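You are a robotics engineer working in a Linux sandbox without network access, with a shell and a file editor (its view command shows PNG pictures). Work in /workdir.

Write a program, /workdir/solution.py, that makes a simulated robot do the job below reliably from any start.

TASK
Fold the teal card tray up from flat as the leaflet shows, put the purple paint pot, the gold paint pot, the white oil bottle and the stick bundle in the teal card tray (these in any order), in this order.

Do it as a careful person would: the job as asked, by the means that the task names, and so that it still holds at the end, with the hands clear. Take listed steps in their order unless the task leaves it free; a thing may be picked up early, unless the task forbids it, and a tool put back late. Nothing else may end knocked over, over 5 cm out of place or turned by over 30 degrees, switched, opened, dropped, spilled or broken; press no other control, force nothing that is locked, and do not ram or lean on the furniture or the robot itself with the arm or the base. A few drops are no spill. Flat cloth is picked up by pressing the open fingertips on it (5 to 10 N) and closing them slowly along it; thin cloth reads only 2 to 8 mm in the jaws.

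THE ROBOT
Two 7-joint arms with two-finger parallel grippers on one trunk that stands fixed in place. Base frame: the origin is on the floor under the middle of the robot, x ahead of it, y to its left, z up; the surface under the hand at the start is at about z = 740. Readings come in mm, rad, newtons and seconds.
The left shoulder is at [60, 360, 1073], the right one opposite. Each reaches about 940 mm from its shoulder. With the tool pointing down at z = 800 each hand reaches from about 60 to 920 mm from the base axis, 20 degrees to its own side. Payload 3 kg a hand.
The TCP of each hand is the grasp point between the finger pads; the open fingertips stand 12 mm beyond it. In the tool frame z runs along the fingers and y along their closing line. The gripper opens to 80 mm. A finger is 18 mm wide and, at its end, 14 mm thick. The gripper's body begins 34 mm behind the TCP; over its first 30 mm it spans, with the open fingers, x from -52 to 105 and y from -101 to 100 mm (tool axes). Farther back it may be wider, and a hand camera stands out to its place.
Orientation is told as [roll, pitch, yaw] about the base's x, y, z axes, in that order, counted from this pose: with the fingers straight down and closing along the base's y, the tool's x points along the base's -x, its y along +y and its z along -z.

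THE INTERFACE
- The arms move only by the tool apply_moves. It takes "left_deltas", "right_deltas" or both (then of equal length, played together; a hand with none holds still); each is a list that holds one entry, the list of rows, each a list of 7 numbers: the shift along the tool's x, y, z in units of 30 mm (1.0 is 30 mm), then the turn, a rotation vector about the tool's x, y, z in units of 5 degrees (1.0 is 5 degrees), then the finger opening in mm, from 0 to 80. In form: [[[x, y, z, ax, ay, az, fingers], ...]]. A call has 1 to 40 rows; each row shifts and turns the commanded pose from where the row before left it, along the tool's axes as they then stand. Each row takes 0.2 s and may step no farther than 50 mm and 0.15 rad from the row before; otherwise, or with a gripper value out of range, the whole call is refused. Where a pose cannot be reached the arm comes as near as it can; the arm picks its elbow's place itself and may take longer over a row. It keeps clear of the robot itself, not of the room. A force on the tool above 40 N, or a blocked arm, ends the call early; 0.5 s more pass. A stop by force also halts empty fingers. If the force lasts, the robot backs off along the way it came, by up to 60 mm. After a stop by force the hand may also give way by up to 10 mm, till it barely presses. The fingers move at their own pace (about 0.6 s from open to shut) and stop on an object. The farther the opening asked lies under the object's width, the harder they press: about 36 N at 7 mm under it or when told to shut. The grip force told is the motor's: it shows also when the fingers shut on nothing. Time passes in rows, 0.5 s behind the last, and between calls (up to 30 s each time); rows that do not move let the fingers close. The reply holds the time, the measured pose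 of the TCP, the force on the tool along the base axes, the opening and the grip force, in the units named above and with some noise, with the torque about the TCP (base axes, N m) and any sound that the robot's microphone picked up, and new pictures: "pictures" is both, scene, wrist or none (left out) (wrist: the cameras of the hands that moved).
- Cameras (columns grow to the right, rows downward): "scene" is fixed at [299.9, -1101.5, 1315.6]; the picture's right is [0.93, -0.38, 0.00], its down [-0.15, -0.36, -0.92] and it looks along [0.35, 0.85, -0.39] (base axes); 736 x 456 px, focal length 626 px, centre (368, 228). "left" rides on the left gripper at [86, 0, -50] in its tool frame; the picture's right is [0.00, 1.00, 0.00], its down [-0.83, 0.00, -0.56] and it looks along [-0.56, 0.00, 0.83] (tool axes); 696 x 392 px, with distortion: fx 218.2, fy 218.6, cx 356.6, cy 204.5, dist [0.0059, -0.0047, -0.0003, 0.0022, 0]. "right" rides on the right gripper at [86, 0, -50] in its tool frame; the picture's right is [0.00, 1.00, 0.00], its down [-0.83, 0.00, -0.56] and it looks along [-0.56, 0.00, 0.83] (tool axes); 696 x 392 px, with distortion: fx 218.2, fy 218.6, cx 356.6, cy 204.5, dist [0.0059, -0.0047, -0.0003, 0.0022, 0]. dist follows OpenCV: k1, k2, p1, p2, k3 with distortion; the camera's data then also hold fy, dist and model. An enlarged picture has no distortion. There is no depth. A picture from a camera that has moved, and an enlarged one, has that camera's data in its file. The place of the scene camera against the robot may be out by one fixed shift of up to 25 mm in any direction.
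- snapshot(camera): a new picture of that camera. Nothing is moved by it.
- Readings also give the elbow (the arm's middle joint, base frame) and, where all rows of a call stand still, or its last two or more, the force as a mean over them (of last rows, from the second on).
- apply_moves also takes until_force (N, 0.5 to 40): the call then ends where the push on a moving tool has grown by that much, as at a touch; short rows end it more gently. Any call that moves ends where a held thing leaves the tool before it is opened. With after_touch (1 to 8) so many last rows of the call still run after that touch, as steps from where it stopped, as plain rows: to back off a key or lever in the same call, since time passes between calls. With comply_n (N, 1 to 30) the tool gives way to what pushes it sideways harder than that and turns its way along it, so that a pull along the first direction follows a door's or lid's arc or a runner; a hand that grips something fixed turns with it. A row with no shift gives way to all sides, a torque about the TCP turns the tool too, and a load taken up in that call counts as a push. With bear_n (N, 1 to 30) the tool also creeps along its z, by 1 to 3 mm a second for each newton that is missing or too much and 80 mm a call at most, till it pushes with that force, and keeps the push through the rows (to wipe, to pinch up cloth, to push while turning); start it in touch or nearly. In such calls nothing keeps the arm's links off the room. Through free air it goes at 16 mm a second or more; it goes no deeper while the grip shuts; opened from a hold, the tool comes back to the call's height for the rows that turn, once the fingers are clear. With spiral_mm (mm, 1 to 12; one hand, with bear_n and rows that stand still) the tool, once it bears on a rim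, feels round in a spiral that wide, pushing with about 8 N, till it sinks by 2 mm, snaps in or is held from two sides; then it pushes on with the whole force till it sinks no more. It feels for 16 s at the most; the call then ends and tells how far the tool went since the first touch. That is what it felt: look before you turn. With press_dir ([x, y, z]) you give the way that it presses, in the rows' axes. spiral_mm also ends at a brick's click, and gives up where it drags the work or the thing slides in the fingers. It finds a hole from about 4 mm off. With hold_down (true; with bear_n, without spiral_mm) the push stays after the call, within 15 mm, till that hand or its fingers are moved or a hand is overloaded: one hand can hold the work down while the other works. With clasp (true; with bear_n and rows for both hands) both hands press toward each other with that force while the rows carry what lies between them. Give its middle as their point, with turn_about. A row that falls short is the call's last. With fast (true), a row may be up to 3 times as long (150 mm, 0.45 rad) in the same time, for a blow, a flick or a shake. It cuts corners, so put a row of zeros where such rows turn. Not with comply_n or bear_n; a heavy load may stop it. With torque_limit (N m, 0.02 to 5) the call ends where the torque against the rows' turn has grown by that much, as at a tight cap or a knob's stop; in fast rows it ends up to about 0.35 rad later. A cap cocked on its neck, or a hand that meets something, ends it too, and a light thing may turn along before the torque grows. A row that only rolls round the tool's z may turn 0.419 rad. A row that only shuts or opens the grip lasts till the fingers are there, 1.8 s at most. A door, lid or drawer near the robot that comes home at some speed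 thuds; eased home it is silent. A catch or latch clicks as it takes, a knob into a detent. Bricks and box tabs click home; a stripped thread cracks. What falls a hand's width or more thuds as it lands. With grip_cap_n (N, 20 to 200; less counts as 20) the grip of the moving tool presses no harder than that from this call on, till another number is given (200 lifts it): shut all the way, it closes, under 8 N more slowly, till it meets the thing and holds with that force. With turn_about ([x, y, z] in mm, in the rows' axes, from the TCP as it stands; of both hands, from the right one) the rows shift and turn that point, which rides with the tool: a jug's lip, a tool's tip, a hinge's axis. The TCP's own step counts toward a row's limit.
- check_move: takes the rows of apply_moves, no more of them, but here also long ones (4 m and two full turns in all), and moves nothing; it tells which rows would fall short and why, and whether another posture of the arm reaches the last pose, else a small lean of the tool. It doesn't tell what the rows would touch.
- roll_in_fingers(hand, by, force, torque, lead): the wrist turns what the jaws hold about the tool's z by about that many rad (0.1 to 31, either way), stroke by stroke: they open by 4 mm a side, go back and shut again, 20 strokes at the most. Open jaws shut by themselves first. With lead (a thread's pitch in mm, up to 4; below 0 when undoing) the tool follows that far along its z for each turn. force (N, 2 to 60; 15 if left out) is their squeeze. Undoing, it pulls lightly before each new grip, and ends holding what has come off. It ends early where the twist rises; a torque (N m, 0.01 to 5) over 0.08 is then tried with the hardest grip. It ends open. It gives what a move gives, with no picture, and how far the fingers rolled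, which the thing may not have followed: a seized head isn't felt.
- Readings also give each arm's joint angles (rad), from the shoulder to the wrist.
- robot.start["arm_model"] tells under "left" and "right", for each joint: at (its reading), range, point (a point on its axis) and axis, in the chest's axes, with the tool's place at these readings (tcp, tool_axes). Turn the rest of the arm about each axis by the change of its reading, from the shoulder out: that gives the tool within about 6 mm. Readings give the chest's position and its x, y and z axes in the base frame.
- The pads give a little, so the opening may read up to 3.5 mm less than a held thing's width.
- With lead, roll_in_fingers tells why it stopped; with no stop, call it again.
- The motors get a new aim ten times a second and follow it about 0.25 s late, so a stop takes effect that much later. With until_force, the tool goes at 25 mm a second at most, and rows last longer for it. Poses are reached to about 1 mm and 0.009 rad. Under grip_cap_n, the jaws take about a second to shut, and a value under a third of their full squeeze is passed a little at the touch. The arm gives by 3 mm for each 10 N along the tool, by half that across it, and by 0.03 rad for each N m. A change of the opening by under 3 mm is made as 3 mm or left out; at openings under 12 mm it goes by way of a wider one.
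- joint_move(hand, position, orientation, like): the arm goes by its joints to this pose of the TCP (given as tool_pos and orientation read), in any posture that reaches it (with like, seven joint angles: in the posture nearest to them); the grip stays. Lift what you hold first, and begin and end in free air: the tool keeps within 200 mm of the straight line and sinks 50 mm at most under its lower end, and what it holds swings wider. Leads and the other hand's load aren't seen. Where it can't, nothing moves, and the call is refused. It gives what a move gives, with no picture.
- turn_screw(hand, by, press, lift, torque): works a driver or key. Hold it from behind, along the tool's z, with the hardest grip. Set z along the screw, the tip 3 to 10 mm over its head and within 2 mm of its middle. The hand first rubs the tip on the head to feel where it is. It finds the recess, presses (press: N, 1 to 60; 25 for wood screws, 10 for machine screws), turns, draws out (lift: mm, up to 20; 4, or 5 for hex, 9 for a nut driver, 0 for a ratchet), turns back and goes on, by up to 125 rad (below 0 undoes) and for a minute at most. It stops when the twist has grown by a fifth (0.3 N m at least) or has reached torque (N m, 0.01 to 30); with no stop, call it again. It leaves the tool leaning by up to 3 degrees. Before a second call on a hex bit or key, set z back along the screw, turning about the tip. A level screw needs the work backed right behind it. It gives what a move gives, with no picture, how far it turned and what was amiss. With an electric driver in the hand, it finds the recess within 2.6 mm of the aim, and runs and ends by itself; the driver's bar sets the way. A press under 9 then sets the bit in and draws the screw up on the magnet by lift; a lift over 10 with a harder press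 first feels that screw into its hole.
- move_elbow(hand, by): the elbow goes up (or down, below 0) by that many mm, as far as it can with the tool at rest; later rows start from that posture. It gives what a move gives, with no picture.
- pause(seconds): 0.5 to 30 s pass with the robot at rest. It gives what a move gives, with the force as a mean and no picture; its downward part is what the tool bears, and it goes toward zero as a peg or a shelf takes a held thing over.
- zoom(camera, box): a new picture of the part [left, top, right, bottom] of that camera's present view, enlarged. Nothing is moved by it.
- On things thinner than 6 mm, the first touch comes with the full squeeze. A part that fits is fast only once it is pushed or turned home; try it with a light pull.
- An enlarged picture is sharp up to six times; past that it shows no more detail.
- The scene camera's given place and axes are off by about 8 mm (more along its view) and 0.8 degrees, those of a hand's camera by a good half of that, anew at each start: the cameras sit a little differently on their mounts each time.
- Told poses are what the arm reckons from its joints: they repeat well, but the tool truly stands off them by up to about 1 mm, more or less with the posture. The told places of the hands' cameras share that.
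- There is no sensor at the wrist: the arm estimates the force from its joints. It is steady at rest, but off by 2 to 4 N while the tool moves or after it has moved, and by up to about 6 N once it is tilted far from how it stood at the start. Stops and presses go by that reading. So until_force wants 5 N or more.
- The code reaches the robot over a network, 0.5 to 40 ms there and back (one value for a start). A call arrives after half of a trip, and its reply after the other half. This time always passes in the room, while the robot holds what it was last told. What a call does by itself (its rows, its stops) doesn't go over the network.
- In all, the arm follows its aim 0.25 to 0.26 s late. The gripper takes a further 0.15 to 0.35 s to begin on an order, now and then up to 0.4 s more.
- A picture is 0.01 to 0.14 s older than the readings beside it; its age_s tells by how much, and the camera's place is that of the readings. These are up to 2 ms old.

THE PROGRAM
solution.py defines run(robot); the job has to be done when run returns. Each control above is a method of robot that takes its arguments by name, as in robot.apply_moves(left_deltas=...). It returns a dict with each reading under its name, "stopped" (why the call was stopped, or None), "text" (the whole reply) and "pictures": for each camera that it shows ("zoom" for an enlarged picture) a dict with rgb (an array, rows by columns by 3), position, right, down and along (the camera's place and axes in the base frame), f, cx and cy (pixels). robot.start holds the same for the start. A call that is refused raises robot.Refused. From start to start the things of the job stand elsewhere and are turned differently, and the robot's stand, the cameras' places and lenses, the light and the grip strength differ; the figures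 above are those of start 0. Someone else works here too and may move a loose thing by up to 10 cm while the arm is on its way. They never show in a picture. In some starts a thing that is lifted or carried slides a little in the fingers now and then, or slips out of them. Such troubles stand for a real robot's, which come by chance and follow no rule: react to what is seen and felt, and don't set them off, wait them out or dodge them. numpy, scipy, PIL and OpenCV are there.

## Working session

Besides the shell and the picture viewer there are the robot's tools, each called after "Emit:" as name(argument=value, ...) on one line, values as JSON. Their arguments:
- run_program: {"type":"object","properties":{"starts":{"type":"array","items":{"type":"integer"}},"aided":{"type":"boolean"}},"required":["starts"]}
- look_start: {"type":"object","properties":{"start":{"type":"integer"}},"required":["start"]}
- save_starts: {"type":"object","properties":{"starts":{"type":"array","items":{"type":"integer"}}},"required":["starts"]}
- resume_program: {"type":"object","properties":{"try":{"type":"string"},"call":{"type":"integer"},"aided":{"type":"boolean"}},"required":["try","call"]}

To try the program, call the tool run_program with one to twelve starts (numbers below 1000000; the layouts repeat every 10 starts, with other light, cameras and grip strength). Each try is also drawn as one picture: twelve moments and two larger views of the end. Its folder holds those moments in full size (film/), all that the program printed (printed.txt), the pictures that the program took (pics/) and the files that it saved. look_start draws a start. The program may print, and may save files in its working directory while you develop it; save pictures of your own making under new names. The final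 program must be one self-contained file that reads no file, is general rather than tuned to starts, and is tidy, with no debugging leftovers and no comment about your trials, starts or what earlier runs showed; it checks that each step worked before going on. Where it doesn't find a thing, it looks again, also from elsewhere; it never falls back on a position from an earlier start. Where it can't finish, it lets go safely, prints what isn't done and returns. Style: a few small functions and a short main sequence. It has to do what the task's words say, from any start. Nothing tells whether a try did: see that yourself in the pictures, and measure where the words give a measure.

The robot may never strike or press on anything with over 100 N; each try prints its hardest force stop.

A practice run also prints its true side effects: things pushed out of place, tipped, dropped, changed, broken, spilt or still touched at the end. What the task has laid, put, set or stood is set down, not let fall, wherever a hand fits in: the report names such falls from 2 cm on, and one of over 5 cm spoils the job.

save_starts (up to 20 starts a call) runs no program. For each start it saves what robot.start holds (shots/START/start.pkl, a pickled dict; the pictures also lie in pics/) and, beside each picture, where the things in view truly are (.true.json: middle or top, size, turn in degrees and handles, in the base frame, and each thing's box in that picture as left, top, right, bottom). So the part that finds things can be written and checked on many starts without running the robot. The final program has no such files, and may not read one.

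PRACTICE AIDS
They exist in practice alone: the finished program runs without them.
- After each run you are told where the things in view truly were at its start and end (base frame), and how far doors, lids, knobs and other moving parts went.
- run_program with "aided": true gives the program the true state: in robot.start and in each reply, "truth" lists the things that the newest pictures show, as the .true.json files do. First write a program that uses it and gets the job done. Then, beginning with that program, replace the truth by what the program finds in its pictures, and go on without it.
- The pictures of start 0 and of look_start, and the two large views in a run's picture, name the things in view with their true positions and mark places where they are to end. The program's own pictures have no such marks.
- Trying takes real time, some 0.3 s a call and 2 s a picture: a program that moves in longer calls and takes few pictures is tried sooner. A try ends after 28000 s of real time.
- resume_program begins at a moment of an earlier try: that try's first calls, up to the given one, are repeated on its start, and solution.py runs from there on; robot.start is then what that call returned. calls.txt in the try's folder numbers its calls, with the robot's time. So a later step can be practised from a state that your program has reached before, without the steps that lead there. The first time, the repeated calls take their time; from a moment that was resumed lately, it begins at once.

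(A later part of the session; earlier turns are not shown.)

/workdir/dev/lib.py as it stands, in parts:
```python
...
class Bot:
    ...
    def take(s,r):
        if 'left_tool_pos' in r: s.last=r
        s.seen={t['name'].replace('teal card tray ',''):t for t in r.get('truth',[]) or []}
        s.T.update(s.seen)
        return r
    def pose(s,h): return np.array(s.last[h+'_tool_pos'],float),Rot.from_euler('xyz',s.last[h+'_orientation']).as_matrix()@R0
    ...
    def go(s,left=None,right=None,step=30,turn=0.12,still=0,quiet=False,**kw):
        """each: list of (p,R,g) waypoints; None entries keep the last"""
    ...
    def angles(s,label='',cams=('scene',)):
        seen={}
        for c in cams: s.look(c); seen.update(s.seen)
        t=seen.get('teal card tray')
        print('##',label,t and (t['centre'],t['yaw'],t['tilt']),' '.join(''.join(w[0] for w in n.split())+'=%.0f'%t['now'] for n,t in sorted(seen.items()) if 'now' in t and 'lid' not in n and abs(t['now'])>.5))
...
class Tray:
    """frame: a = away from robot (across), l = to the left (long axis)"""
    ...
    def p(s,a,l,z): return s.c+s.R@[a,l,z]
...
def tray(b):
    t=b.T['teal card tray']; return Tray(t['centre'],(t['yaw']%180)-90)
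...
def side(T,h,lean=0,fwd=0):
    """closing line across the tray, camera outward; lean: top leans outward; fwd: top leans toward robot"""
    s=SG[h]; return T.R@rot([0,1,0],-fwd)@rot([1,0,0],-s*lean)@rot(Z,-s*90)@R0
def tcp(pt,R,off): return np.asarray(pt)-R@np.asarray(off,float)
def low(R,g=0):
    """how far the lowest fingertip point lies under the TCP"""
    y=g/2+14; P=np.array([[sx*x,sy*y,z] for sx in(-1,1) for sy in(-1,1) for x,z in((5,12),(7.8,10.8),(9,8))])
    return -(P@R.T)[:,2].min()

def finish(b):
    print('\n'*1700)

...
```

View /workdir/pics/a.png

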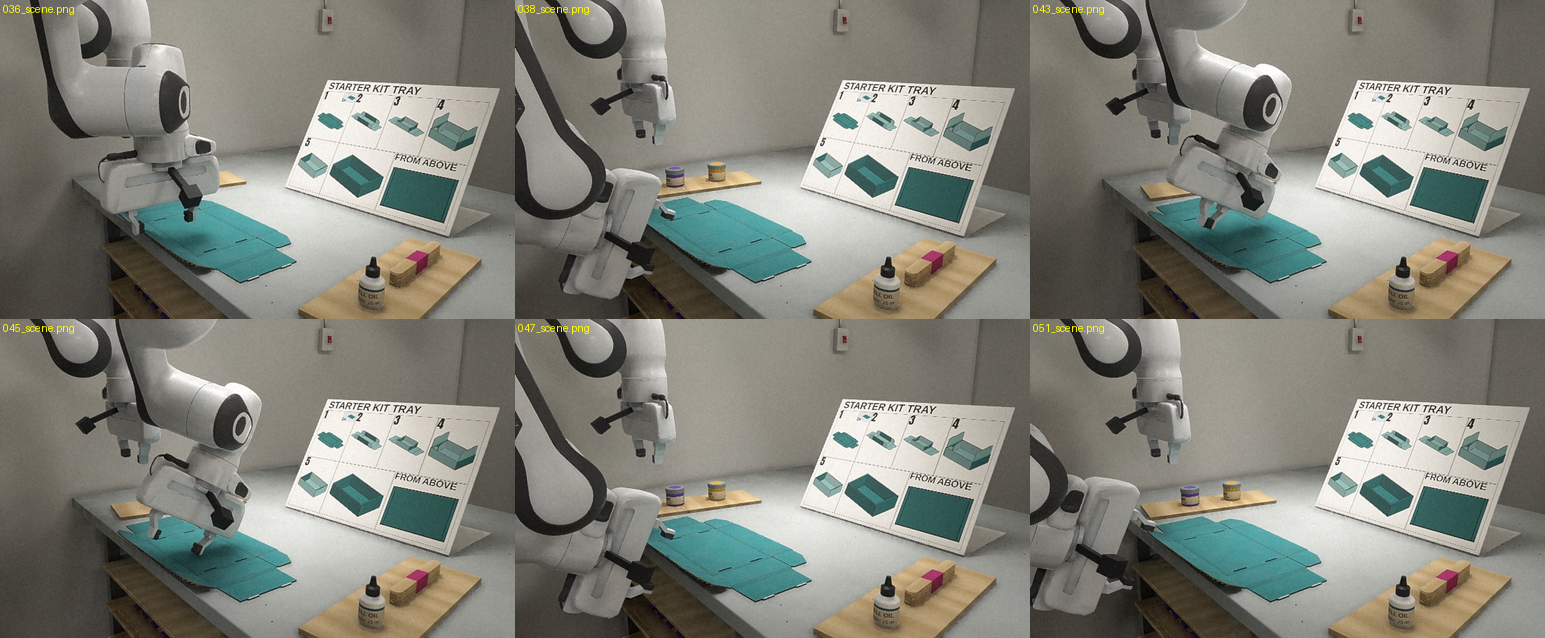

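```bash
cd /workdir/dev; sed -n 8,13p ../runs/010*/calls.txt | cut -c1-150; cat > e6.py <<'E'
def run(robot):
    b=Bot(robot); T=Tray([619,7],0); b.g['right']=0
    L=-30
    def at(th,r=50,g=0): 
        t=np.radians(th); R=side(T,'right',0,90-th); return T.p(-61.5-r*np.cos(t),L,1.5+r*np.sin(t)),R,g
    def mv(a,c,**k):
        r=b.go(right=[at(th,48) for th in np.linspace(a,c,int(abs(c-a)/5)+1)],step=6,still=2,quiet=True); 
        F=b.F('right'); M=np.array(r['right_moment'])+np.cross(b.pose('right')[0]-T.p(-61.5,L,1.5),F)/1000
        b.angles(f'at {c} F{F} M{r["right_moment"][1]} Mh{M[1]:.2f} w{r["right_width"]}')
    seq=[0,15,30,60,90,75,60,45,30,60,90,110,125,110,90,75,60]
    for a,c in zip(seq,seq[1:]): mv(a,c)
    b.go(right=at(60,48,20),still=6); b.angles('open')
    b.go(right=at(60,110,20))
    robot.pause(seconds=30); b.angles('after 30')
    finish(b)
E
./mk lib.py e6.py
```

```text
8 18.0 s snapshot
9 22.3 s apply_moves
10 24.4 s apply_moves
11 26.9 s apply_moves
12 29.2 s apply_moves
13 29.3 s snapshot
```

Emit:
resume_program(try="runs/010_start7", call=11, aided=true)

```text
start 7: the program ran to its end; ended at 92 s after 37 calls; force stops 0; side effects: none; picture: runs/011_start7/film.png
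truly, at the start (base frame, mm): teal card tray middle [718.0, -61.0, 741.0], turned -93.0 degrees; purple paint pot middle [702.0, 305.0, 771.0], turned -99.0 degrees; teal card tray inside top [722.0, -61.0, 743.0], turned -93.0 degrees; gold paint pot middle [811.0, 288.0, 771.0], turned -99.0 degrees; white oil bottle middle [686.0, -358.0, 781.0], turned -81.0 degrees; stick bundle middle [819.0, -336.0, 759.0], turned 9.0 degrees; teal card tray left inner wall middle [728.0, 123.0, 741.0], turned to 0.0 degrees (shut 90.0, open 0.0); teal card tray left front ear middle [638.0, 65.0, 741.0], turned to 0.0 degrees (shut 90.0, open 0.0); pot board middle [752.0, 297.0, 744.0], turned -99.0 degrees; teal card tray left wall top middle [726.0, 93.0, 741.0], turned to 0.0 degrees (shut 90.0, open 0.0); teal card tray left outer wall middle [724.0, 64.0, 741.0], turned to 0.0 degrees (shut 90.0, open 0.0); teal card tray right front ear middle [624.0, -178.0, 741.0], turned to 0.0 degrees (shut 90.0, open 0.0); teal card tray left back ear middle [811.0, 56.0, 741.0], turned to 0.0 degrees (shut 90.0, open 0.0); teal card tray right inner wall middle [707.0, -245.0, 741.0], turned to 0.0 degrees (shut 90.0, open 0.0); teal card tray right wall top middle [709.0, -216.0, 741.0], turned to 0.0 degrees (shut 90.0, open 0.0); teal card tray front wall middle [629.0, -56.0, 741.0], turned to 0.0 degrees (shut 90.0, open 0.0)
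truly, at the end (base frame, mm): teal card tray middle [619.0, 5.0, 741.0], turned -90.0 degrees; purple paint pot middle [702.0, 305.0, 771.0], turned -99.0 degrees; teal card tray inside top [623.0, 5.0, 743.0], turned -90.0 degrees; gold paint pot middle [811.0, 288.0, 771.0], turned -99.0 degrees; white oil bottle middle [686.0, -358.0, 781.0], turned -81.0 degrees; stick bundle middle [819.0, -336.0, 759.0], turned 9.0 degrees; teal card tray front wall middle [544.0, 5.0, 765.0], turned to 59.7 degrees (shut 90.0, open 0.0); teal card tray right front ear middle [545.0, -117.0, 763.0], turned to 0.0 degrees (shut 90.0, open 0.0); teal card tray left inner wall middle [619.0, 189.0, 742.0], turned to -0.0 degrees (shut 90.0, open 0.0); teal card tray left wall top middle [619.0, 160.0, 742.0], turned to -0.0 degrees (shut 90.0, open 0.0); teal card tray left front ear middle [545.0, 127.0, 763.0], turned to 0.0 degrees (shut 90.0, open 0.0); teal card tray left outer wall middle [619.0, 130.0, 742.0], turned to 0.2 degrees (shut 90.0, open 0.0); teal card tray right outer wall middle [619.0, -120.0, 742.0], turned to 0.1 degrees (shut 90.0, open 0.0); teal card tray right wall top middle [619.0, -150.0, 742.0], turned to -0.0 degrees (shut 90.0, open 0.0); teal card tray left back ear middle [706.0, 127.0, 742.0], turned to 0.2 degrees (shut 90.0, open 0.0); teal card tray right inner wall middle [619.0, -180.0, 742.0], turned to -0.0 degrees (shut 90.0, open 0.0)
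truly, parts that move: teal card tray left inner wall turns from 90 (shut) to 0 (open) degrees: 0 at the start, 0 to 0 on the way, -0 at the end; teal card tray left front ear turns from 90 (shut) to 0 (open) degrees: 0 at the start, 0 to 0 on the way, 0 at the end; teal card tray left wall top turns from 90 (shut) to 0 (open) degrees: 0 at the start, 0 to 0 on the way, -0 at the end; teal card tray left outer wall turns from 90 (shut) to 0 (open) degrees: 0 at the start, 0 to 0.3 on the way, 0.2 at the end; teal card tray right front ear turns from 90 (shut) to 0 (open) degrees: 0 at the start, 0 to 0 on the way, 0 at the end; teal card tray left back ear turns from 90 (shut) to 0 (open) degrees: 0 at the start, 0 to 0.2 on the way, 0.2 at the end; teal card tray right inner wall turns from 90 (shut) to 0 (open) degrees: 0 at the start, 0 to 0 on the way, -0 at the end; teal card tray right wall top turns from 90 (shut) to 0 (open) degrees: 0 at the start, 0 to 0 on the way, -0 at the end
 fw=89
## at 110 F[-1.8 -0.2  0.1] M-0.28 Mh-0.36 w2.2 ([621.0, 4.0, 742.0], -90.0, 0) bw=1 fw=109
## at 125 F[-1.5 -1.5 -0.1] M0.12 Mh0.06 w2.2 ([620.0, 4.0, 741.0], -90.0, 0) bw=1 fw=124
## at 110 F[ 0.1 -1.3  2. ] M0.05 Mh0.02 w2.2 ([620.0, 5.0, 741.0], -90.0, 0) bw=1 fw=110
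## at 90 F[ 0.9 -0.8 -0.3] M-0.03 Mh0.01 w2.2 ([620.0, 5.0, 741.0], -90.0, 0) bw=1 fw=90
## at 75 F[-0.1 -1.2  2.9] M-0.14 Mh-0.11 w2.2 ([620.0, 4.0, 741.0], -91.0, 0) bw=1 fw=75
## at 60 F[-1.2 -0.8  1.6] M-0.31 Mh-0.32 w2.2 ([619.0, 4.0, 742.0], -90.0, 0) bw=1 fw=60
  r t60 p[532.6 -23.2 783.7] err[-0.9 -0.2  0.6] F[-0.3  0.  -3.3] w20.2  
## open ([619.0, 5.0, 741.0], -90.0, 0) bw=1 fw=60
  r t62 p[503.7 -23.5 836.2] err[ 1.2 -0.5 -0.6] F[-0.7  0.  -3.3] w20.2  
## after 30 ([619.0, 5.0, 741.0], -90.0, 0) fw=60
```

```bash
cd /workdir; dev/pr
```

```text
## at 15 F[-0.6  0.6 -0.5] M-0.48 Mh-0.51 w2.2 ([619.0, 6.0, 743.0], -90.0, 1) bw=1 fw=12
## at 30 F[-2.2 -1.7 -0.8] M-0.52 Mh-0.61 w2.4 ([620.0, 6.0, 743.0], -90.0, 1) bw=1 fw=26
## at 60 F[-0.8 -2.2 -1.7] M-0.52 Mh-0.59 w2.4 ([621.0, 5.0, 742.0], -90.0, 1) bw=1 fw=57
## at 90 F[-2.8 -1.9 -1.1] M-0.53 Mh-0.66 w2.2 ([621.0, 6.0, 742.0], -90.0, 0) bw=1 fw=88
## at 75 F[-0.1 -1.8 -0.3] M-0.15 Mh-0.16 w2.2 ([621.0, 4.0, 742.0], -91.0, 0) bw=1 fw=74
## at 60 F[-0.8 -0.8 -2.7] M-0.33 Mh-0.43 w2.2 ([621.0, 5.0, 742.0], -90.0, 0) bw=1 fw=59
## at 45 F[-1.1 -1.8 -0.6] M-0.22 Mh-0.28 w2.2 ([620.0, 5.0, 742.0], -90.0, 0) bw=1 fw=44
## at 30 F[-1.6 -0.7 -1.7] M-0.11 Mh-0.22 w2.2 ([620.0, 5.0, 748.0], -90.0, 6) fw=36
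## at 60 F[ 1.1 -2.2 -2.7] M-0.2 Mh-0.22 w2.2 ([621.0, 4.0, 742.0], -90.0, 0) bw=1 fw=59
## at 90 F[-2.  -2.7  1.1] M-0.16 Mh-0.26 w2.2 ([621.0, 5.0, 742.0], -90.0, 0) bw=1 fw=89
## at 110 F[-1.8 -0.2  0.1] M-0.28 Mh-0.36 w2.2 ([621.0, 4.0, 742.0], -90.0, 0) bw=1 fw=109
## at 125 F[-1.5 -1.5 -0.1] M0.12 Mh0.06 w2.2 ([620.0, 4.0, 741.0], -90.0, 0) bw=1 fw=124
## at 110 F[ 0.1 -1.3  2. ] M0.05 Mh0.02 w2.2 ([620.0, 5.0, 741.0], -90.0, 0) bw=1 fw=110
## at 90 F[ 0.9 -0.8 -0.3] M-0.03 Mh0.01 w2.2 ([620.0, 5.0, 741.0], -90.0, 0) bw=1 fw=90
## at 75 F[-0.1 -1.2  2.9] M-0.14 Mh-0.11 w2.2 ([620.0, 4.0, 741.0], -91.0, 0) bw=1 fw=75
## at 60 F[-1.2 -0.8  1.6] M-0.31 Mh-0.32 w2.2 ([619.0, 4.0, 742.0], -90.0, 0) bw=1 fw=60
  r t60 p[532.6 -23.2 783.7] err[-0.9 -0.2  0.6] F[-0.3  0.  -3.3] w20.2  
## open ([619.0, 5.0, 741.0], -90.0, 0) bw=1 fw=60
  r t62 p[503.7 -23.5 836.2] err[ 1.2 -0.5 -0.6] F[-0.7  0.  -3.3] w20.2  
## after 30 ([619.0, 5.0, 741.0], -90.0, 0) fw=60
```

```bash
cd /workdir/dev; cat > e6.py <<'E'
def run(robot):
    b=Bot(robot); T=Tray([619,7],0); b.g['right']=0
    L=-30
    def at(th,r=50,g=0): 
        t=np.radians(th); R=side(T,'right',0,90-th); return T.p(-61.5-r*np.cos(t),L,1.5+r*np.sin(t)),R,g
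    def mv(a,c,g=0):
        r=b.go(right=[at(th,48,g) for th in np.linspace(a,c,int(abs(c-a)/5)+1)],step=6,still=2 if g==0 else 5,quiet=True); 
        b.angles(f'at {c} g{g} M{r["right_moment"][1]}')
    mv(0,90); mv(90,80,30); mv(80,70,30); mv(70,60,30); mv(60,55,30)
    mv(55,55,0); mv(55,125); mv(125,105,30); mv(105,95,30); mv(95,85,30); mv(85,78,30)
    b.go(right=at(78,110,30),quiet=True); b.angles('free')
    robot.pause(seconds=30); b.angles('after 30')
    finish(b)
E
./mk lib.py e6.py
```

```text
(no output)
```

Emit:
resume_program(try="runs/010_start7", call=11, aided=true)

```text
start 7: the program ran to its end; ended at 85 s after 26 calls; force stops 0; side effects: none; picture: runs/012_start7/film.png
truly, at the start (base frame, mm): teal card tray middle [718.0, -61.0, 741.0], turned -93.0 degrees; purple paint pot middle [702.0, 305.0, 771.0], turned -99.0 degrees; teal card tray inside top [722.0, -61.0, 743.0], turned -93.0 degrees; gold paint pot middle [811.0, 288.0, 771.0], turned -99.0 degrees; white oil bottle middle [686.0, -358.0, 781.0], turned -81.0 degrees; stick bundle middle [819.0, -336.0, 759.0], turned 9.0 degrees; teal card tray left inner wall middle [728.0, 123.0, 741.0], turned to 0.0 degrees (shut 90.0, open 0.0); teal card tray left front ear middle [638.0, 65.0, 741.0], turned to 0.0 degrees (shut 90.0, open 0.0); pot board middle [752.0, 297.0, 744.0], turned -99.0 degrees; teal card tray left wall top middle [726.0, 93.0, 741.0], turned to 0.0 degrees (shut 90.0, open 0.0); teal card tray left outer wall middle [724.0, 64.0, 741.0], turned to 0.0 degrees (shut 90.0, open 0.0); teal card tray right front ear middle [624.0, -178.0, 741.0], turned to 0.0 degrees (shut 90.0, open 0.0); teal card tray left back ear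 middle [811.0, 56.0, 741.0], turned to 0.0 degrees (shut 90.0, open 0.0); teal card tray right inner wall middle [707.0, -245.0, 741.0], turned to 0.0 degrees (shut 90.0, open 0.0); teal card tray right wall top middle [709.0, -216.0, 741.0], turned to 0.0 degrees (shut 90.0, open 0.0); teal card tray front wall middle [629.0, -56.0, 741.0], turned to 0.0 degrees (shut 90.0, open 0.0)
truly, at the end (base frame, mm): teal card tray middle [684.0, 7.0, 741.0], turned -89.0 degrees; purple paint pot middle [702.0, 305.0, 771.0], turned -99.0 degrees; teal card tray inside top [688.0, 7.0, 743.0], turned -89.0 degrees; gold paint pot middle [811.0, 288.0, 771.0], turned -99.0 degrees; white oil bottle middle [686.0, -358.0, 781.0], turned -81.0 degrees; stick bundle middle [819.0, -336.0, 759.0], turned 9.0 degrees; teal card tray front wall middle [600.0, 6.0, 756.0], turned to 33.3 degrees (shut 90.0, open 0.0); teal card tray right front ear middle [603.0, -116.0, 755.0], turned to 0.0 degrees (shut 90.0, open 0.0); teal card tray left front ear middle [599.0, 128.0, 755.0], turned to 0.0 degrees (shut 90.0, open 0.0); teal card tray left inner wall middle [681.0, 192.0, 742.0], turned to 0.0 degrees (shut 90.0, open 0.0); teal card tray left wall top middle [681.0, 162.0, 742.0], turned to -0.0 degrees (shut 90.0, open 0.0); teal card tray left outer wall middle [682.0, 132.0, 742.0], turned to 0.0 degrees (shut 90.0, open 0.0); teal card tray right outer wall middle [686.0, -118.0, 742.0], turned to 0.0 degrees (shut 90.0, open 0.0); teal card tray right wall top middle [686.0, -147.0, 742.0], turned to 0.0 degrees (shut 90.0, open 0.0); pot board middle [752.0, 297.0, 744.0], turned -99.0 degrees; teal card tray left back ear middle [769.0, 131.0, 742.0], turned to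 -0.0 degrees (shut 90.0, open 0.0)
truly, parts that move: teal card tray left inner wall turns from 90 (shut) to 0 (open) degrees: 0 at the start, 0 to 0 on the way, 0 at the end; teal card tray left front ear turns from 90 (shut) to 0 (open) degrees: 0 at the start, 0 to 0 on the way, 0 at the end; teal card tray left wall top turns from 90 (shut) to 0 (open) degrees: 0 at the start, 0 to 0 on the way, -0 at the end; teal card tray left outer wall turns from 90 (shut) to 0 (open) degrees: 0 at the start, 0 to 0.1 on the way, 0 at the end; teal card tray right front ear turns from 90 (shut) to 0 (open) degrees: 0 at the start, 0 to 0 on the way, 0 at the end; teal card tray left back ear turns from 90 (shut) to 0 (open) degrees: 0 at the start, 0 to 0 on the way, -0 at the end; teal card tray right inner wall turns from 90 (shut) to 0 (open) degrees: 0 at the start, 0 to 0 on the way, 0 at the end; teal card tray right wall top turns from 90 (shut) to 0 (open) degrees: 0 at the start, 0 to 0 on the way, 0 at the end
## at 90 g0 M-0.28 ([621.0, 5.0, 742.0], -90.0, 0) bw=1 fw=88
## at 80 g30 M-0.13 ([643.0, 6.0, 741.0], -89.0, 0) bw=1 fw=44
## at 70 g30 M0.12 ([643.0, 6.0, 741.0], -89.0, 0) bw=1 fw=44
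## at 60 g30 M-0.13 ([643.0, 6.0, 741.0], -89.0, 0) bw=1 fw=44
## at 55 g30 M-0.13 ([643.0, 6.0, 741.0], -89.0, 0) bw=1 fw=44
## at 55 g0 M-0.22 ([641.0, 4.0, 742.0], -90.0, 0) bw=1 fw=36
## at 125 g0 M-0.3 ([680.0, 7.0, 741.0], -89.0, 0) bw=1 fw=36
## at 105 g30 M0.12 ([684.0, 7.0, 741.0], -89.0, 0) bw=1 fw=33
## at 95 g30 M-0.19 ([684.0, 7.0, 741.0], -89.0, 0) bw=1 fw=33
## at 85 g30 M-0.07 ([684.0, 7.0, 741.0], -89.0, 0) bw=1 fw=33
## at 78 g30 M-0.21 ([684.0, 7.0, 741.0], -89.0, 0) bw=1 fw=33
## free ([684.0, 7.0, 741.0], -89.0, 0) fw=33
## after 30 ([684.0, 7.0, 741.0], -89.0, 0) fw=33
```

```bash
cd /workdir/dev; cat > e6.py <<'E'
def run(robot):
    b=Bot(robot); T=Tray([619,7],0); b.g['right']=0
    L=-30
    def at(th,r=50,g=0): 
        t=np.radians(th); R=side(T,'right',0,90-th); return T.p(-61.5-r*np.cos(t),L,1.5+r*np.sin(t)),R,g
    def mv(a,c,g=0):
        r=b.go(right=[at(th,48,g) for th in np.linspace(a,c,int(abs(c-a)/5)+1)],step=6,still=2 if g==0 else 5,quiet=True); 
        b.angles(f'at {c} g{g} M{r["right_moment"][1]}')
    mv(0,125); mv(125,85)
    T=tray(b); Rl=side(T,'left',5)
    b.go(left=[(T.p(0,190,80),Rl,60),(T.p(0,190,8+low(Rl)),Rl,60)],still=1,quiet=True); b.go(left=(T.p(0,190,-4+low(Rl)),),step=2,still=2)
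    mv(85,85,50)
    b.go(right=at(85,110,50),quiet=True); b.angles('free')
    T=tray(b); Rr=side(T,'right')
    def pc(th,r=42):
        t=np.radians(th); return tcp(T.p(-61.5-r*np.cos(t)-1.5*np.sin(t),L,1.5+r*np.sin(t)-1.5*np.cos(t)),Rr,[0,14*np.sign(Rr[0,1]),12]),Rr,0
    b.go(right=[(T.p(-130,L,100),Rr,0),(T.p(-130,L,45),Rr,0)],still=2,quiet=True)
    for TH in (150,170):
        b.go(right=[pc(th) for th in range(60,TH+1,5)],step=5,still=2); b.angles(f'push {TH}')
        b.go(right=[pc(th) for th in range(TH,59,-5)],step=5,still=2); b.angles(f'rel {TH}')
    robot.pause(seconds=30); b.angles('after 30')
    finish(b)
E
./mk lib.py e6.py
```

```text
(no output)
```

Emit:
resume_program(try="runs/010_start7", call=11, aided=true)

```text
start 7: the program ran to its end; ended at 99 s after 21 calls; force stops 0; side effects: kit tray left inner is still touched; picture: runs/013_start7/film.png
truly, at the start (base frame, mm): teal card tray middle [718.0, -61.0, 741.0], turned -93.0 degrees; purple paint pot middle [702.0, 305.0, 771.0], turned -99.0 degrees; teal card tray inside top [722.0, -61.0, 743.0], turned -93.0 degrees; gold paint pot middle [811.0, 288.0, 771.0], turned -99.0 degrees; white oil bottle middle [686.0, -358.0, 781.0], turned -81.0 degrees; stick bundle middle [819.0, -336.0, 759.0], turned 9.0 degrees; teal card tray left inner wall middle [728.0, 123.0, 741.0], turned to 0.0 degrees (shut 90.0, open 0.0); teal card tray left front ear middle [638.0, 65.0, 741.0], turned to 0.0 degrees (shut 90.0, open 0.0); pot board middle [752.0, 297.0, 744.0], turned -99.0 degrees; teal card tray left wall top middle [726.0, 93.0, 741.0], turned to 0.0 degrees (shut 90.0, open 0.0); teal card tray left outer wall middle [724.0, 64.0, 741.0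], turned to 0.0 degrees (shut 90.0, open 0.0); teal card tray right front ear middle [624.0, -178.0, 741.0], turned to 0.0 degrees (shut 90.0, open 0.0); teal card tray left back ear middle [811.0, 56.0, 741.0], turned to 0.0 degrees (shut 90.0, open 0.0); teal card tray right inner wall middle [707.0, -245.0, 741.0], turned to 0.0 degrees (shut 90.0, open 0.0); teal card tray right wall top middle [709.0, -216.0, 741.0], turned to 0.0 degrees (shut 90.0, open 0.0); teal card tray front wall middle [629.0, -56.0, 741.0], turned to 0.0 degrees (shut 90.0, open 0.0)
truly, at the end (base frame, mm): teal card tray middle [626.0, 6.0, 742.0], turned -89.0 degrees; purple paint pot middle [702.0, 305.0, 771.0], turned -99.0 degrees; teal card tray inside top [630.0, 6.0, 743.0], turned -89.0 degrees; gold paint pot middle [811.0, 288.0, 771.0], turned -99.0 degrees; white oil bottle middle [686.0, -358.0, 781.0], turned -81.0 degrees; stick bundle middle [819.0, -336.0, 759.0], turned 9.0 degrees; teal card tray left inner wall middle [623.0, 190.0, 741.0], turned to 0.1 degrees (shut 90.0, open 0.0); teal card tray left wall top middle [623.0, 160.0, 741.0], turned to -0.1 degrees (shut 90.0, open 0.0); teal card tray front wall middle [561.0, 4.0, 768.0], turned to 82.0 degrees (shut 90.0, open 0.0); teal card tray left outer wall middle [624.0, 131.0, 742.0], turned to -0.0 degrees (shut 90.0, open 0.0); teal card tray left front ear middle [555.0, 126.0, 766.0], turned to -7.8 degrees (shut 90.0, open 0.0); teal card tray right front ear middle [560.0, -117.0, 766.0], turned to -7.8 degrees (shut 90.0, open 0.0); teal card tray left back ear middle [711.0, 129.0, 742.0], turned to 0.1 degrees (shut 90.0, open 0.0); teal card tray right outer wall middle [628.0, -119.0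, 742.0], turned to 0.0 degrees (shut 90.0, open 0.0); pot board middle [752.0, 297.0, 744.0], turned -99.0 degrees; teal card tray right wall top middle [629.0, -149.0, 742.0], turned to -0.0 degrees (shut 90.0, open 0.0)
truly, parts that move: teal card tray left inner wall turns from 90 (shut) to 0 (open) degrees: 0 at the start, 0 to 0.2 on the way, 0.1 at the end; teal card tray left front ear turns from 90 (shut) to 0 (open) degrees: 0 at the start, -17.9 to 0 on the way, -7.8 at the end; teal card tray left wall top turns from 90 (shut) to 0 (open) degrees: 0 at the start, -0.1 to 0 on the way, -0.1 at the end; teal card tray left outer wall turns from 90 (shut) to 0 (open) degrees: 0 at the start, -0.3 to 0.1 on the way, -0 at the end; teal card tray right front ear turns from 90 (shut) to 0 (open) degrees: 0 at the start, -17.9 to 0 on the way, -7.8 at the end; teal card tray left back ear turns from 90 (shut) to 0 (open) degrees: 0 at the start, 0 to 0.1 on the way, 0.1 at the end; teal card tray right inner wall turns from 90 (shut) to 0 (open) degrees: 0 at the start, 0 to 0 on the way, -0 at the end; teal card tray right wall top turns from 90 (shut) to 0 (open) degrees: 0 at the start, 0 to 0 on the way, -0 at the end
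9 194.7 755.5] err[-0.1 -0.3  7.1] F[-6.   0.5 15.5] w60.3  
## at 85 g50 M0.0 ([620.0, 5.0, 742.0], -90.0, 0) bw=1 fw=64
## free ([620.0, 5.0, 742.0], -90.0, 0) fw=64
  r t52 p[580.9 -25.6 780.5] err[ 0.8 -0.6  4.7] F[-6.2 -4.  11.4] w0.0  
## push 150 ([624.0, 5.0, 741.0], -89.0, 0) bw=1 fw=140 lfe=-6 rfe=-6
  r t57 p[522.5 -24.9 789. ] err[ 0.3  0.1 -0.1] F[-1.1  0.1 -2.3] w0.0  
## rel 150 ([624.0, 5.0, 742.0], -89.0, 0) fw=74 lfe=-1 rfe=-1
  r t62 p[586.7 -24.7 774.7] err[ 1.1  0.3 12.4] F[-11.9  -4.9  23.6] w0.0  
## push 170 ([626.0, 6.0, 741.0], -89.0, 0) bw=1 fw=146 lfe=-18 rfe=-18
  r t68 p[522.4 -25.3 789. ] err[ 0.2 -0.3 -0.1] F[ 0.9  0.9 -2.2] w0.0  
## rel 170 ([626.0, 6.0, 742.0], -89.0, 0) fw=82 lfe=-8 rfe=-8
## after 30 ([626.0, 6.0, 742.0], -89.0, 0) fw=82 lfe=-8 rfe=-8
```

```bash
cd /workdir/dev; sed -n 17,26p ../runs/013*/calls.txt | cut -c1-150; cat > e7.py <<'E'
def run(robot):
    b=Bot(robot); b.g['right']=0; b.angles('s'); T=tray(b); L=-30
    Rr=side(T,'right')
    def pc(th,r=42):
        t=np.radians(th); return tcp(T.p(-61.5-r*np.cos(t)-1.5*np.sin(t),L,1.5+r*np.sin(t)-1.5*np.cos(t)),Rr,[0,14*np.sign(Rr[0,1]),12]),Rr,0
    b.go(right=[(T.p(-130,L,100),Rr,0),(T.p(-130,L,45),Rr,0)],still=2,quiet=True)
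    for TH,dw in ((135,0),(135,0),(135,0),(135,10),(135,30),(150,0),(150,10)):
        b.go(right=[pc(th) for th in range(60,TH+1,5)],step=5,still=2); b.angles(f'push {TH}')
        if dw: b.take(robot.pause(seconds=dw)); b.angles(f'dwell {dw} {b.F("right")}')
        b.go(right=[pc(th) for th in range(TH,59,-15)],step=15,still=2,quiet=True); b.angles(f'rel {TH}')
    finish(b)
E
./mk lib.py e7.py
```

```text
17 41.8 s apply_moves
18 43.5 s apply_moves
19 43.5 s snapshot
20 44.6 s apply_moves
21 44.7 s snapshot
22 46.4 s apply_moves
23 52.3 s apply_moves
24 52.3 s snapshot
25 57.0 s apply_moves
26 57.0 s snapshot
```

Emit:
resume_program(try="runs/013_start7", call=21, aided=true)

```text
start 7: the program ran to its end; ended at 145 s after 36 calls; force stops 0; side effects: kit tray left inner is still touched; picture: runs/014_start7/film.png
truly, at the start (base frame, mm): teal card tray middle [718.0, -61.0, 741.0], turned -93.0 degrees; purple paint pot middle [702.0, 305.0, 771.0], turned -99.0 degrees; teal card tray inside top [722.0, -61.0, 743.0], turned -93.0 degrees; gold paint pot middle [811.0, 288.0, 771.0], turned -99.0 degrees; white oil bottle middle [686.0, -358.0, 781.0], turned -81.0 degrees; stick bundle middle [819.0, -336.0, 759.0], turned 9.0 degrees; teal card tray left inner wall middle [728.0, 123.0, 741.0], turned to 0.0 degrees (shut 90.0, open 0.0); teal card tray left front ear middle [638.0, 65.0, 741.0], turned to 0.0 degrees (shut 90.0, open 0.0); pot board middle [752.0, 297.0, 744.0], turned -99.0 degrees; teal card tray left wall top middle [726.0, 93.0, 741.0], turned to 0.0 degrees (shut 90.0, open 0.0); teal card tray left outer wall middle [724.0, 64.0, 741.0], turned to 0.0 degrees (shut 90.0, open 0.0); teal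 card tray right front ear middle [624.0, -178.0, 741.0], turned to 0.0 degrees (shut 90.0, open 0.0); teal card tray left back ear middle [811.0, 56.0, 741.0], turned to 0.0 degrees (shut 90.0, open 0.0); teal card tray right inner wall middle [707.0, -245.0, 741.0], turned to 0.0 degrees (shut 90.0, open 0.0); teal card tray right wall top middle [709.0, -216.0, 741.0], turned to 0.0 degrees (shut 90.0, open 0.0); teal card tray front wall middle [629.0, -56.0, 741.0], turned to 0.0 degrees (shut 90.0, open 0.0)
truly, at the end (base frame, mm): teal card tray middle [625.0, 5.0, 742.0], turned -89.0 degrees; purple paint pot middle [702.0, 305.0, 771.0], turned -99.0 degrees; teal card tray inside top [629.0, 5.0, 743.0], turned -89.0 degrees; gold paint pot middle [811.0, 288.0, 771.0], turned -99.0 degrees; white oil bottle middle [686.0, -358.0, 781.0], turned -81.0 degrees; stick bundle middle [819.0, -336.0, 759.0], turned 9.0 degrees; teal card tray left inner wall middle [623.0, 189.0, 741.0], turned to 0.1 degrees (shut 90.0, open 0.0); teal card tray left wall top middle [623.0, 160.0, 741.0], turned to -0.1 degrees (shut 90.0, open 0.0); teal card tray front wall middle [561.0, 4.0, 768.0], turned to 84.7 degrees (shut 90.0, open 0.0); teal card tray left outer wall middle [623.0, 130.0, 742.0], turned to -0.0 degrees (shut 90.0, open 0.0); teal card tray left front ear middle [559.0, 127.0, 767.0], turned to -0.6 degrees (shut 90.0, open 0.0); teal card tray right front ear middle [562.0, -118.0, 767.0], turned to -0.6 degrees (shut 90.0, open 0.0); teal card tray left back ear middle [710.0, 128.0, 742.0], turned to 0.1 degrees (shut 90.0, open 0.0); teal card tray right outer wall middle [626.0, -120.0, 742.0], turned to 0.0 degrees (shut 90.0, open 0.0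); pot board middle [752.0, 297.0, 744.0], turned -99.0 degrees; teal card tray right wall top middle [627.0, -150.0, 742.0], turned to 0.0 degrees (shut 90.0, open 0.0)
truly, parts that move: teal card tray left inner wall turns from 90 (shut) to 0 (open) degrees: 0 at the start, 0 to 0.2 on the way, 0.1 at the end; teal card tray left front ear turns from 90 (shut) to 0 (open) degrees: 0 at the start, -12.1 to 0 on the way, -0.6 at the end; teal card tray left wall top turns from 90 (shut) to 0 (open) degrees: 0 at the start, -0.1 to 0 on the way, -0.1 at the end; teal card tray left outer wall turns from 90 (shut) to 0 (open) degrees: 0 at the start, -0.3 to 0.1 on the way, -0 at the end; teal card tray right front ear turns from 90 (shut) to 0 (open) degrees: 0 at the start, -12.1 to 0 on the way, -0.6 at the end; teal card tray left back ear turns from 90 (shut) to 0 (open) degrees: 0 at the start, 0 to 0.1 on the way, 0.1 at the end; teal card tray right inner wall turns from 90 (shut) to 0 (open) degrees: 0 at the start, 0 to 0 on the way, -0 at the end; teal card tray right wall top turns from 90 (shut) to 0 (open) degrees: 0 at the start, 0 to 0 on the way, 0 at the end
9
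## rel 135 ([624.0, 5.0, 742.0], -89.0, 0) fw=77
  r t87 p[574.2 -24.8 785.3] err[1.1 0.2 1. ] F[-3.8 -0.6  2.6] w0.0  
## push 135 ([624.0, 5.0, 742.0], -89.0, 0) bw=1 fw=129
## dwell 30 [-3.8 -0.8  2.5] ([624.0, 5.0, 742.0], -89.0, 0) bw=1 fw=129
## rel 135 ([624.0, 5.0, 742.0], -89.0, 0) fw=77
  r t125 p[580.2 -24.6 779.4] err[0.1 0.4 3.6] F[-5.9 -4.2  8.7] w0.0  
## push 150 ([624.0, 5.0, 741.0], -89.0, 0) bw=1 fw=140 lfe=-6 rfe=-6
## rel 150 ([624.0, 5.0, 742.0], -89.0, 0) fw=80 lfe=-1 rfe=-1
  r t132 p[580.5 -24.6 779. ] err[0.4 0.4 3.2] F[-7.9 -2.9  9.6] w0.0  
## push 150 ([625.0, 5.0, 741.0], -89.0, 0) bw=1 fw=140 lfe=-6 rfe=-6
## dwell 10 [-5.9 -2.1  7.7] ([625.0, 5.0, 741.0], -89.0, 0) bw=1 fw=142 lfe=-12 rfe=-12
## rel 150 ([625.0, 5.0, 742.0], -89.0, 0) fw=85 lfe=-1 rfe=-1
```

```bash
cd /workdir; dev/pr | head -16
```

```text
## s ([620.0, 5.0, 742.0], -90.0, 0) fw=64
  r t52 p[574.8 -25.1 786.7] err[ 1.7 -0.1  2.4] F[-1.6 -3.8  4.7] w0.0  
## push 135 ([624.0, 5.0, 742.0], -89.0, 0) bw=1 fw=129
## rel 135 ([624.0, 5.0, 742.0], -89.0, 0) fw=69
  r t58 p[574.3 -24.8 786.1] err[1.2 0.2 1.8] F[-5.5 -0.7  1.9] w0.0  
## push 135 ([624.0, 5.0, 742.0], -89.0, 0) bw=1 fw=129
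## rel 135 ([624.0, 5.0, 742.0], -89.0, 0) fw=71
  r t64 p[573.7 -24.4 786.5] err[0.6 0.6 2.2] F[-2.3 -0.5  3.5] w0.0  
## push 135 ([624.0, 5.0, 742.0], -89.0, 0) bw=1 fw=128
## rel 135 ([624.0, 5.0, 742.0], -89.0, 0) fw=73
  r t70 p[574.2 -24.8 785.5] err[1.1 0.2 1.2] F[-2.6 -1.8  2.8] w0.0  
## push 135 ([624.0, 5.0, 742.0], -89.0, 0) bw=1 fw=129
## dwell 10 [-2.5 -1.8  2.7] ([624.0, 5.0, 742.0], -89.0, 0) bw=1 fw=129
## rel 135 ([624.0, 5.0, 742.0], -89.0, 0) fw=77
  r t87 p[574.2 -24.8 785.3] err[1.1 0.2 1. ] F[-3.8 -0.6  2.6] w0.0  
## push 135 ([624.0, 5.0, 742.0], -89.0, 0) bw=1 fw=129
```

```bash
cd /workdir/dev; cat > t1.py <<'E'
import json,numpy as np,cv2
from PIL import Image
def load(f):
    p={k:(np.array(v) if isinstance(v,list) else v) for k,v in json.load(open(f+'.json')).items()}; p['rgb']=np.array(Image.open(f+'.png').convert('RGB')); return p
def view(pic,c,deg,z,A,L,s):
    a,l=np.meshgrid(np.arange(A[1],A[0],-1/s),np.arange(L[1],L[0],-1/s),indexing='ij'); t=np.radians(deg)
    P=np.stack([c[0]+a*np.cos(t)-l*np.sin(t),c[1]+a*np.sin(t)+l*np.cos(t),a*0+z],-1)-pic['position']
    d=P@pic['along']; a=P@pic['right']/d; b=P@pic['down']/d
    if 'dist' in pic:
        k1,k2,p1,p2,k3=pic['dist']; r=a*a+b*b; k=1+k1*r+k2*r*r+k3*r**3
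        a,b=a*k+2*p1*a*b+p2*(r+2*a*a),b*k+p1*(r+2*b*b)+2*p2*a*b
    return cv2.remap(pic['rgb'],(a*pic['f']+pic['cx']).astype('f4'),(b*pic.get('fy',pic['f'])+pic['cy']).astype('f4'),cv2.INTER_CUBIC)
if __name__=='__main__':
    p=load('/workdir/runs/003_start0/pics/003_zoom')
    im=view(p,(717,-1),-25,743,(-125,125),(-230,-70),5)
    for a in range(-120,121,10):
        cv2.line(im,(0,(125-a)*5),(8 if a%50 else 800,(125-a)*5),(255,0,0),1); cv2.putText(im,str(a),(8,(125-a)*5+4),0,.4,(255,255,0))
    for l in range(-220,-70,10):
        cv2.line(im,((-70-l)*5,0),((-70-l)*5,8 if l%50 else 1250),(255,0,0),1); cv2.putText(im,str(l),((-70-l)*5-15,20),0,.4,(255,255,0))
    Image.fromarray(im).save('/workdir/pics/a.png')
E
python3 t1.py
```

```text
(no output)
```

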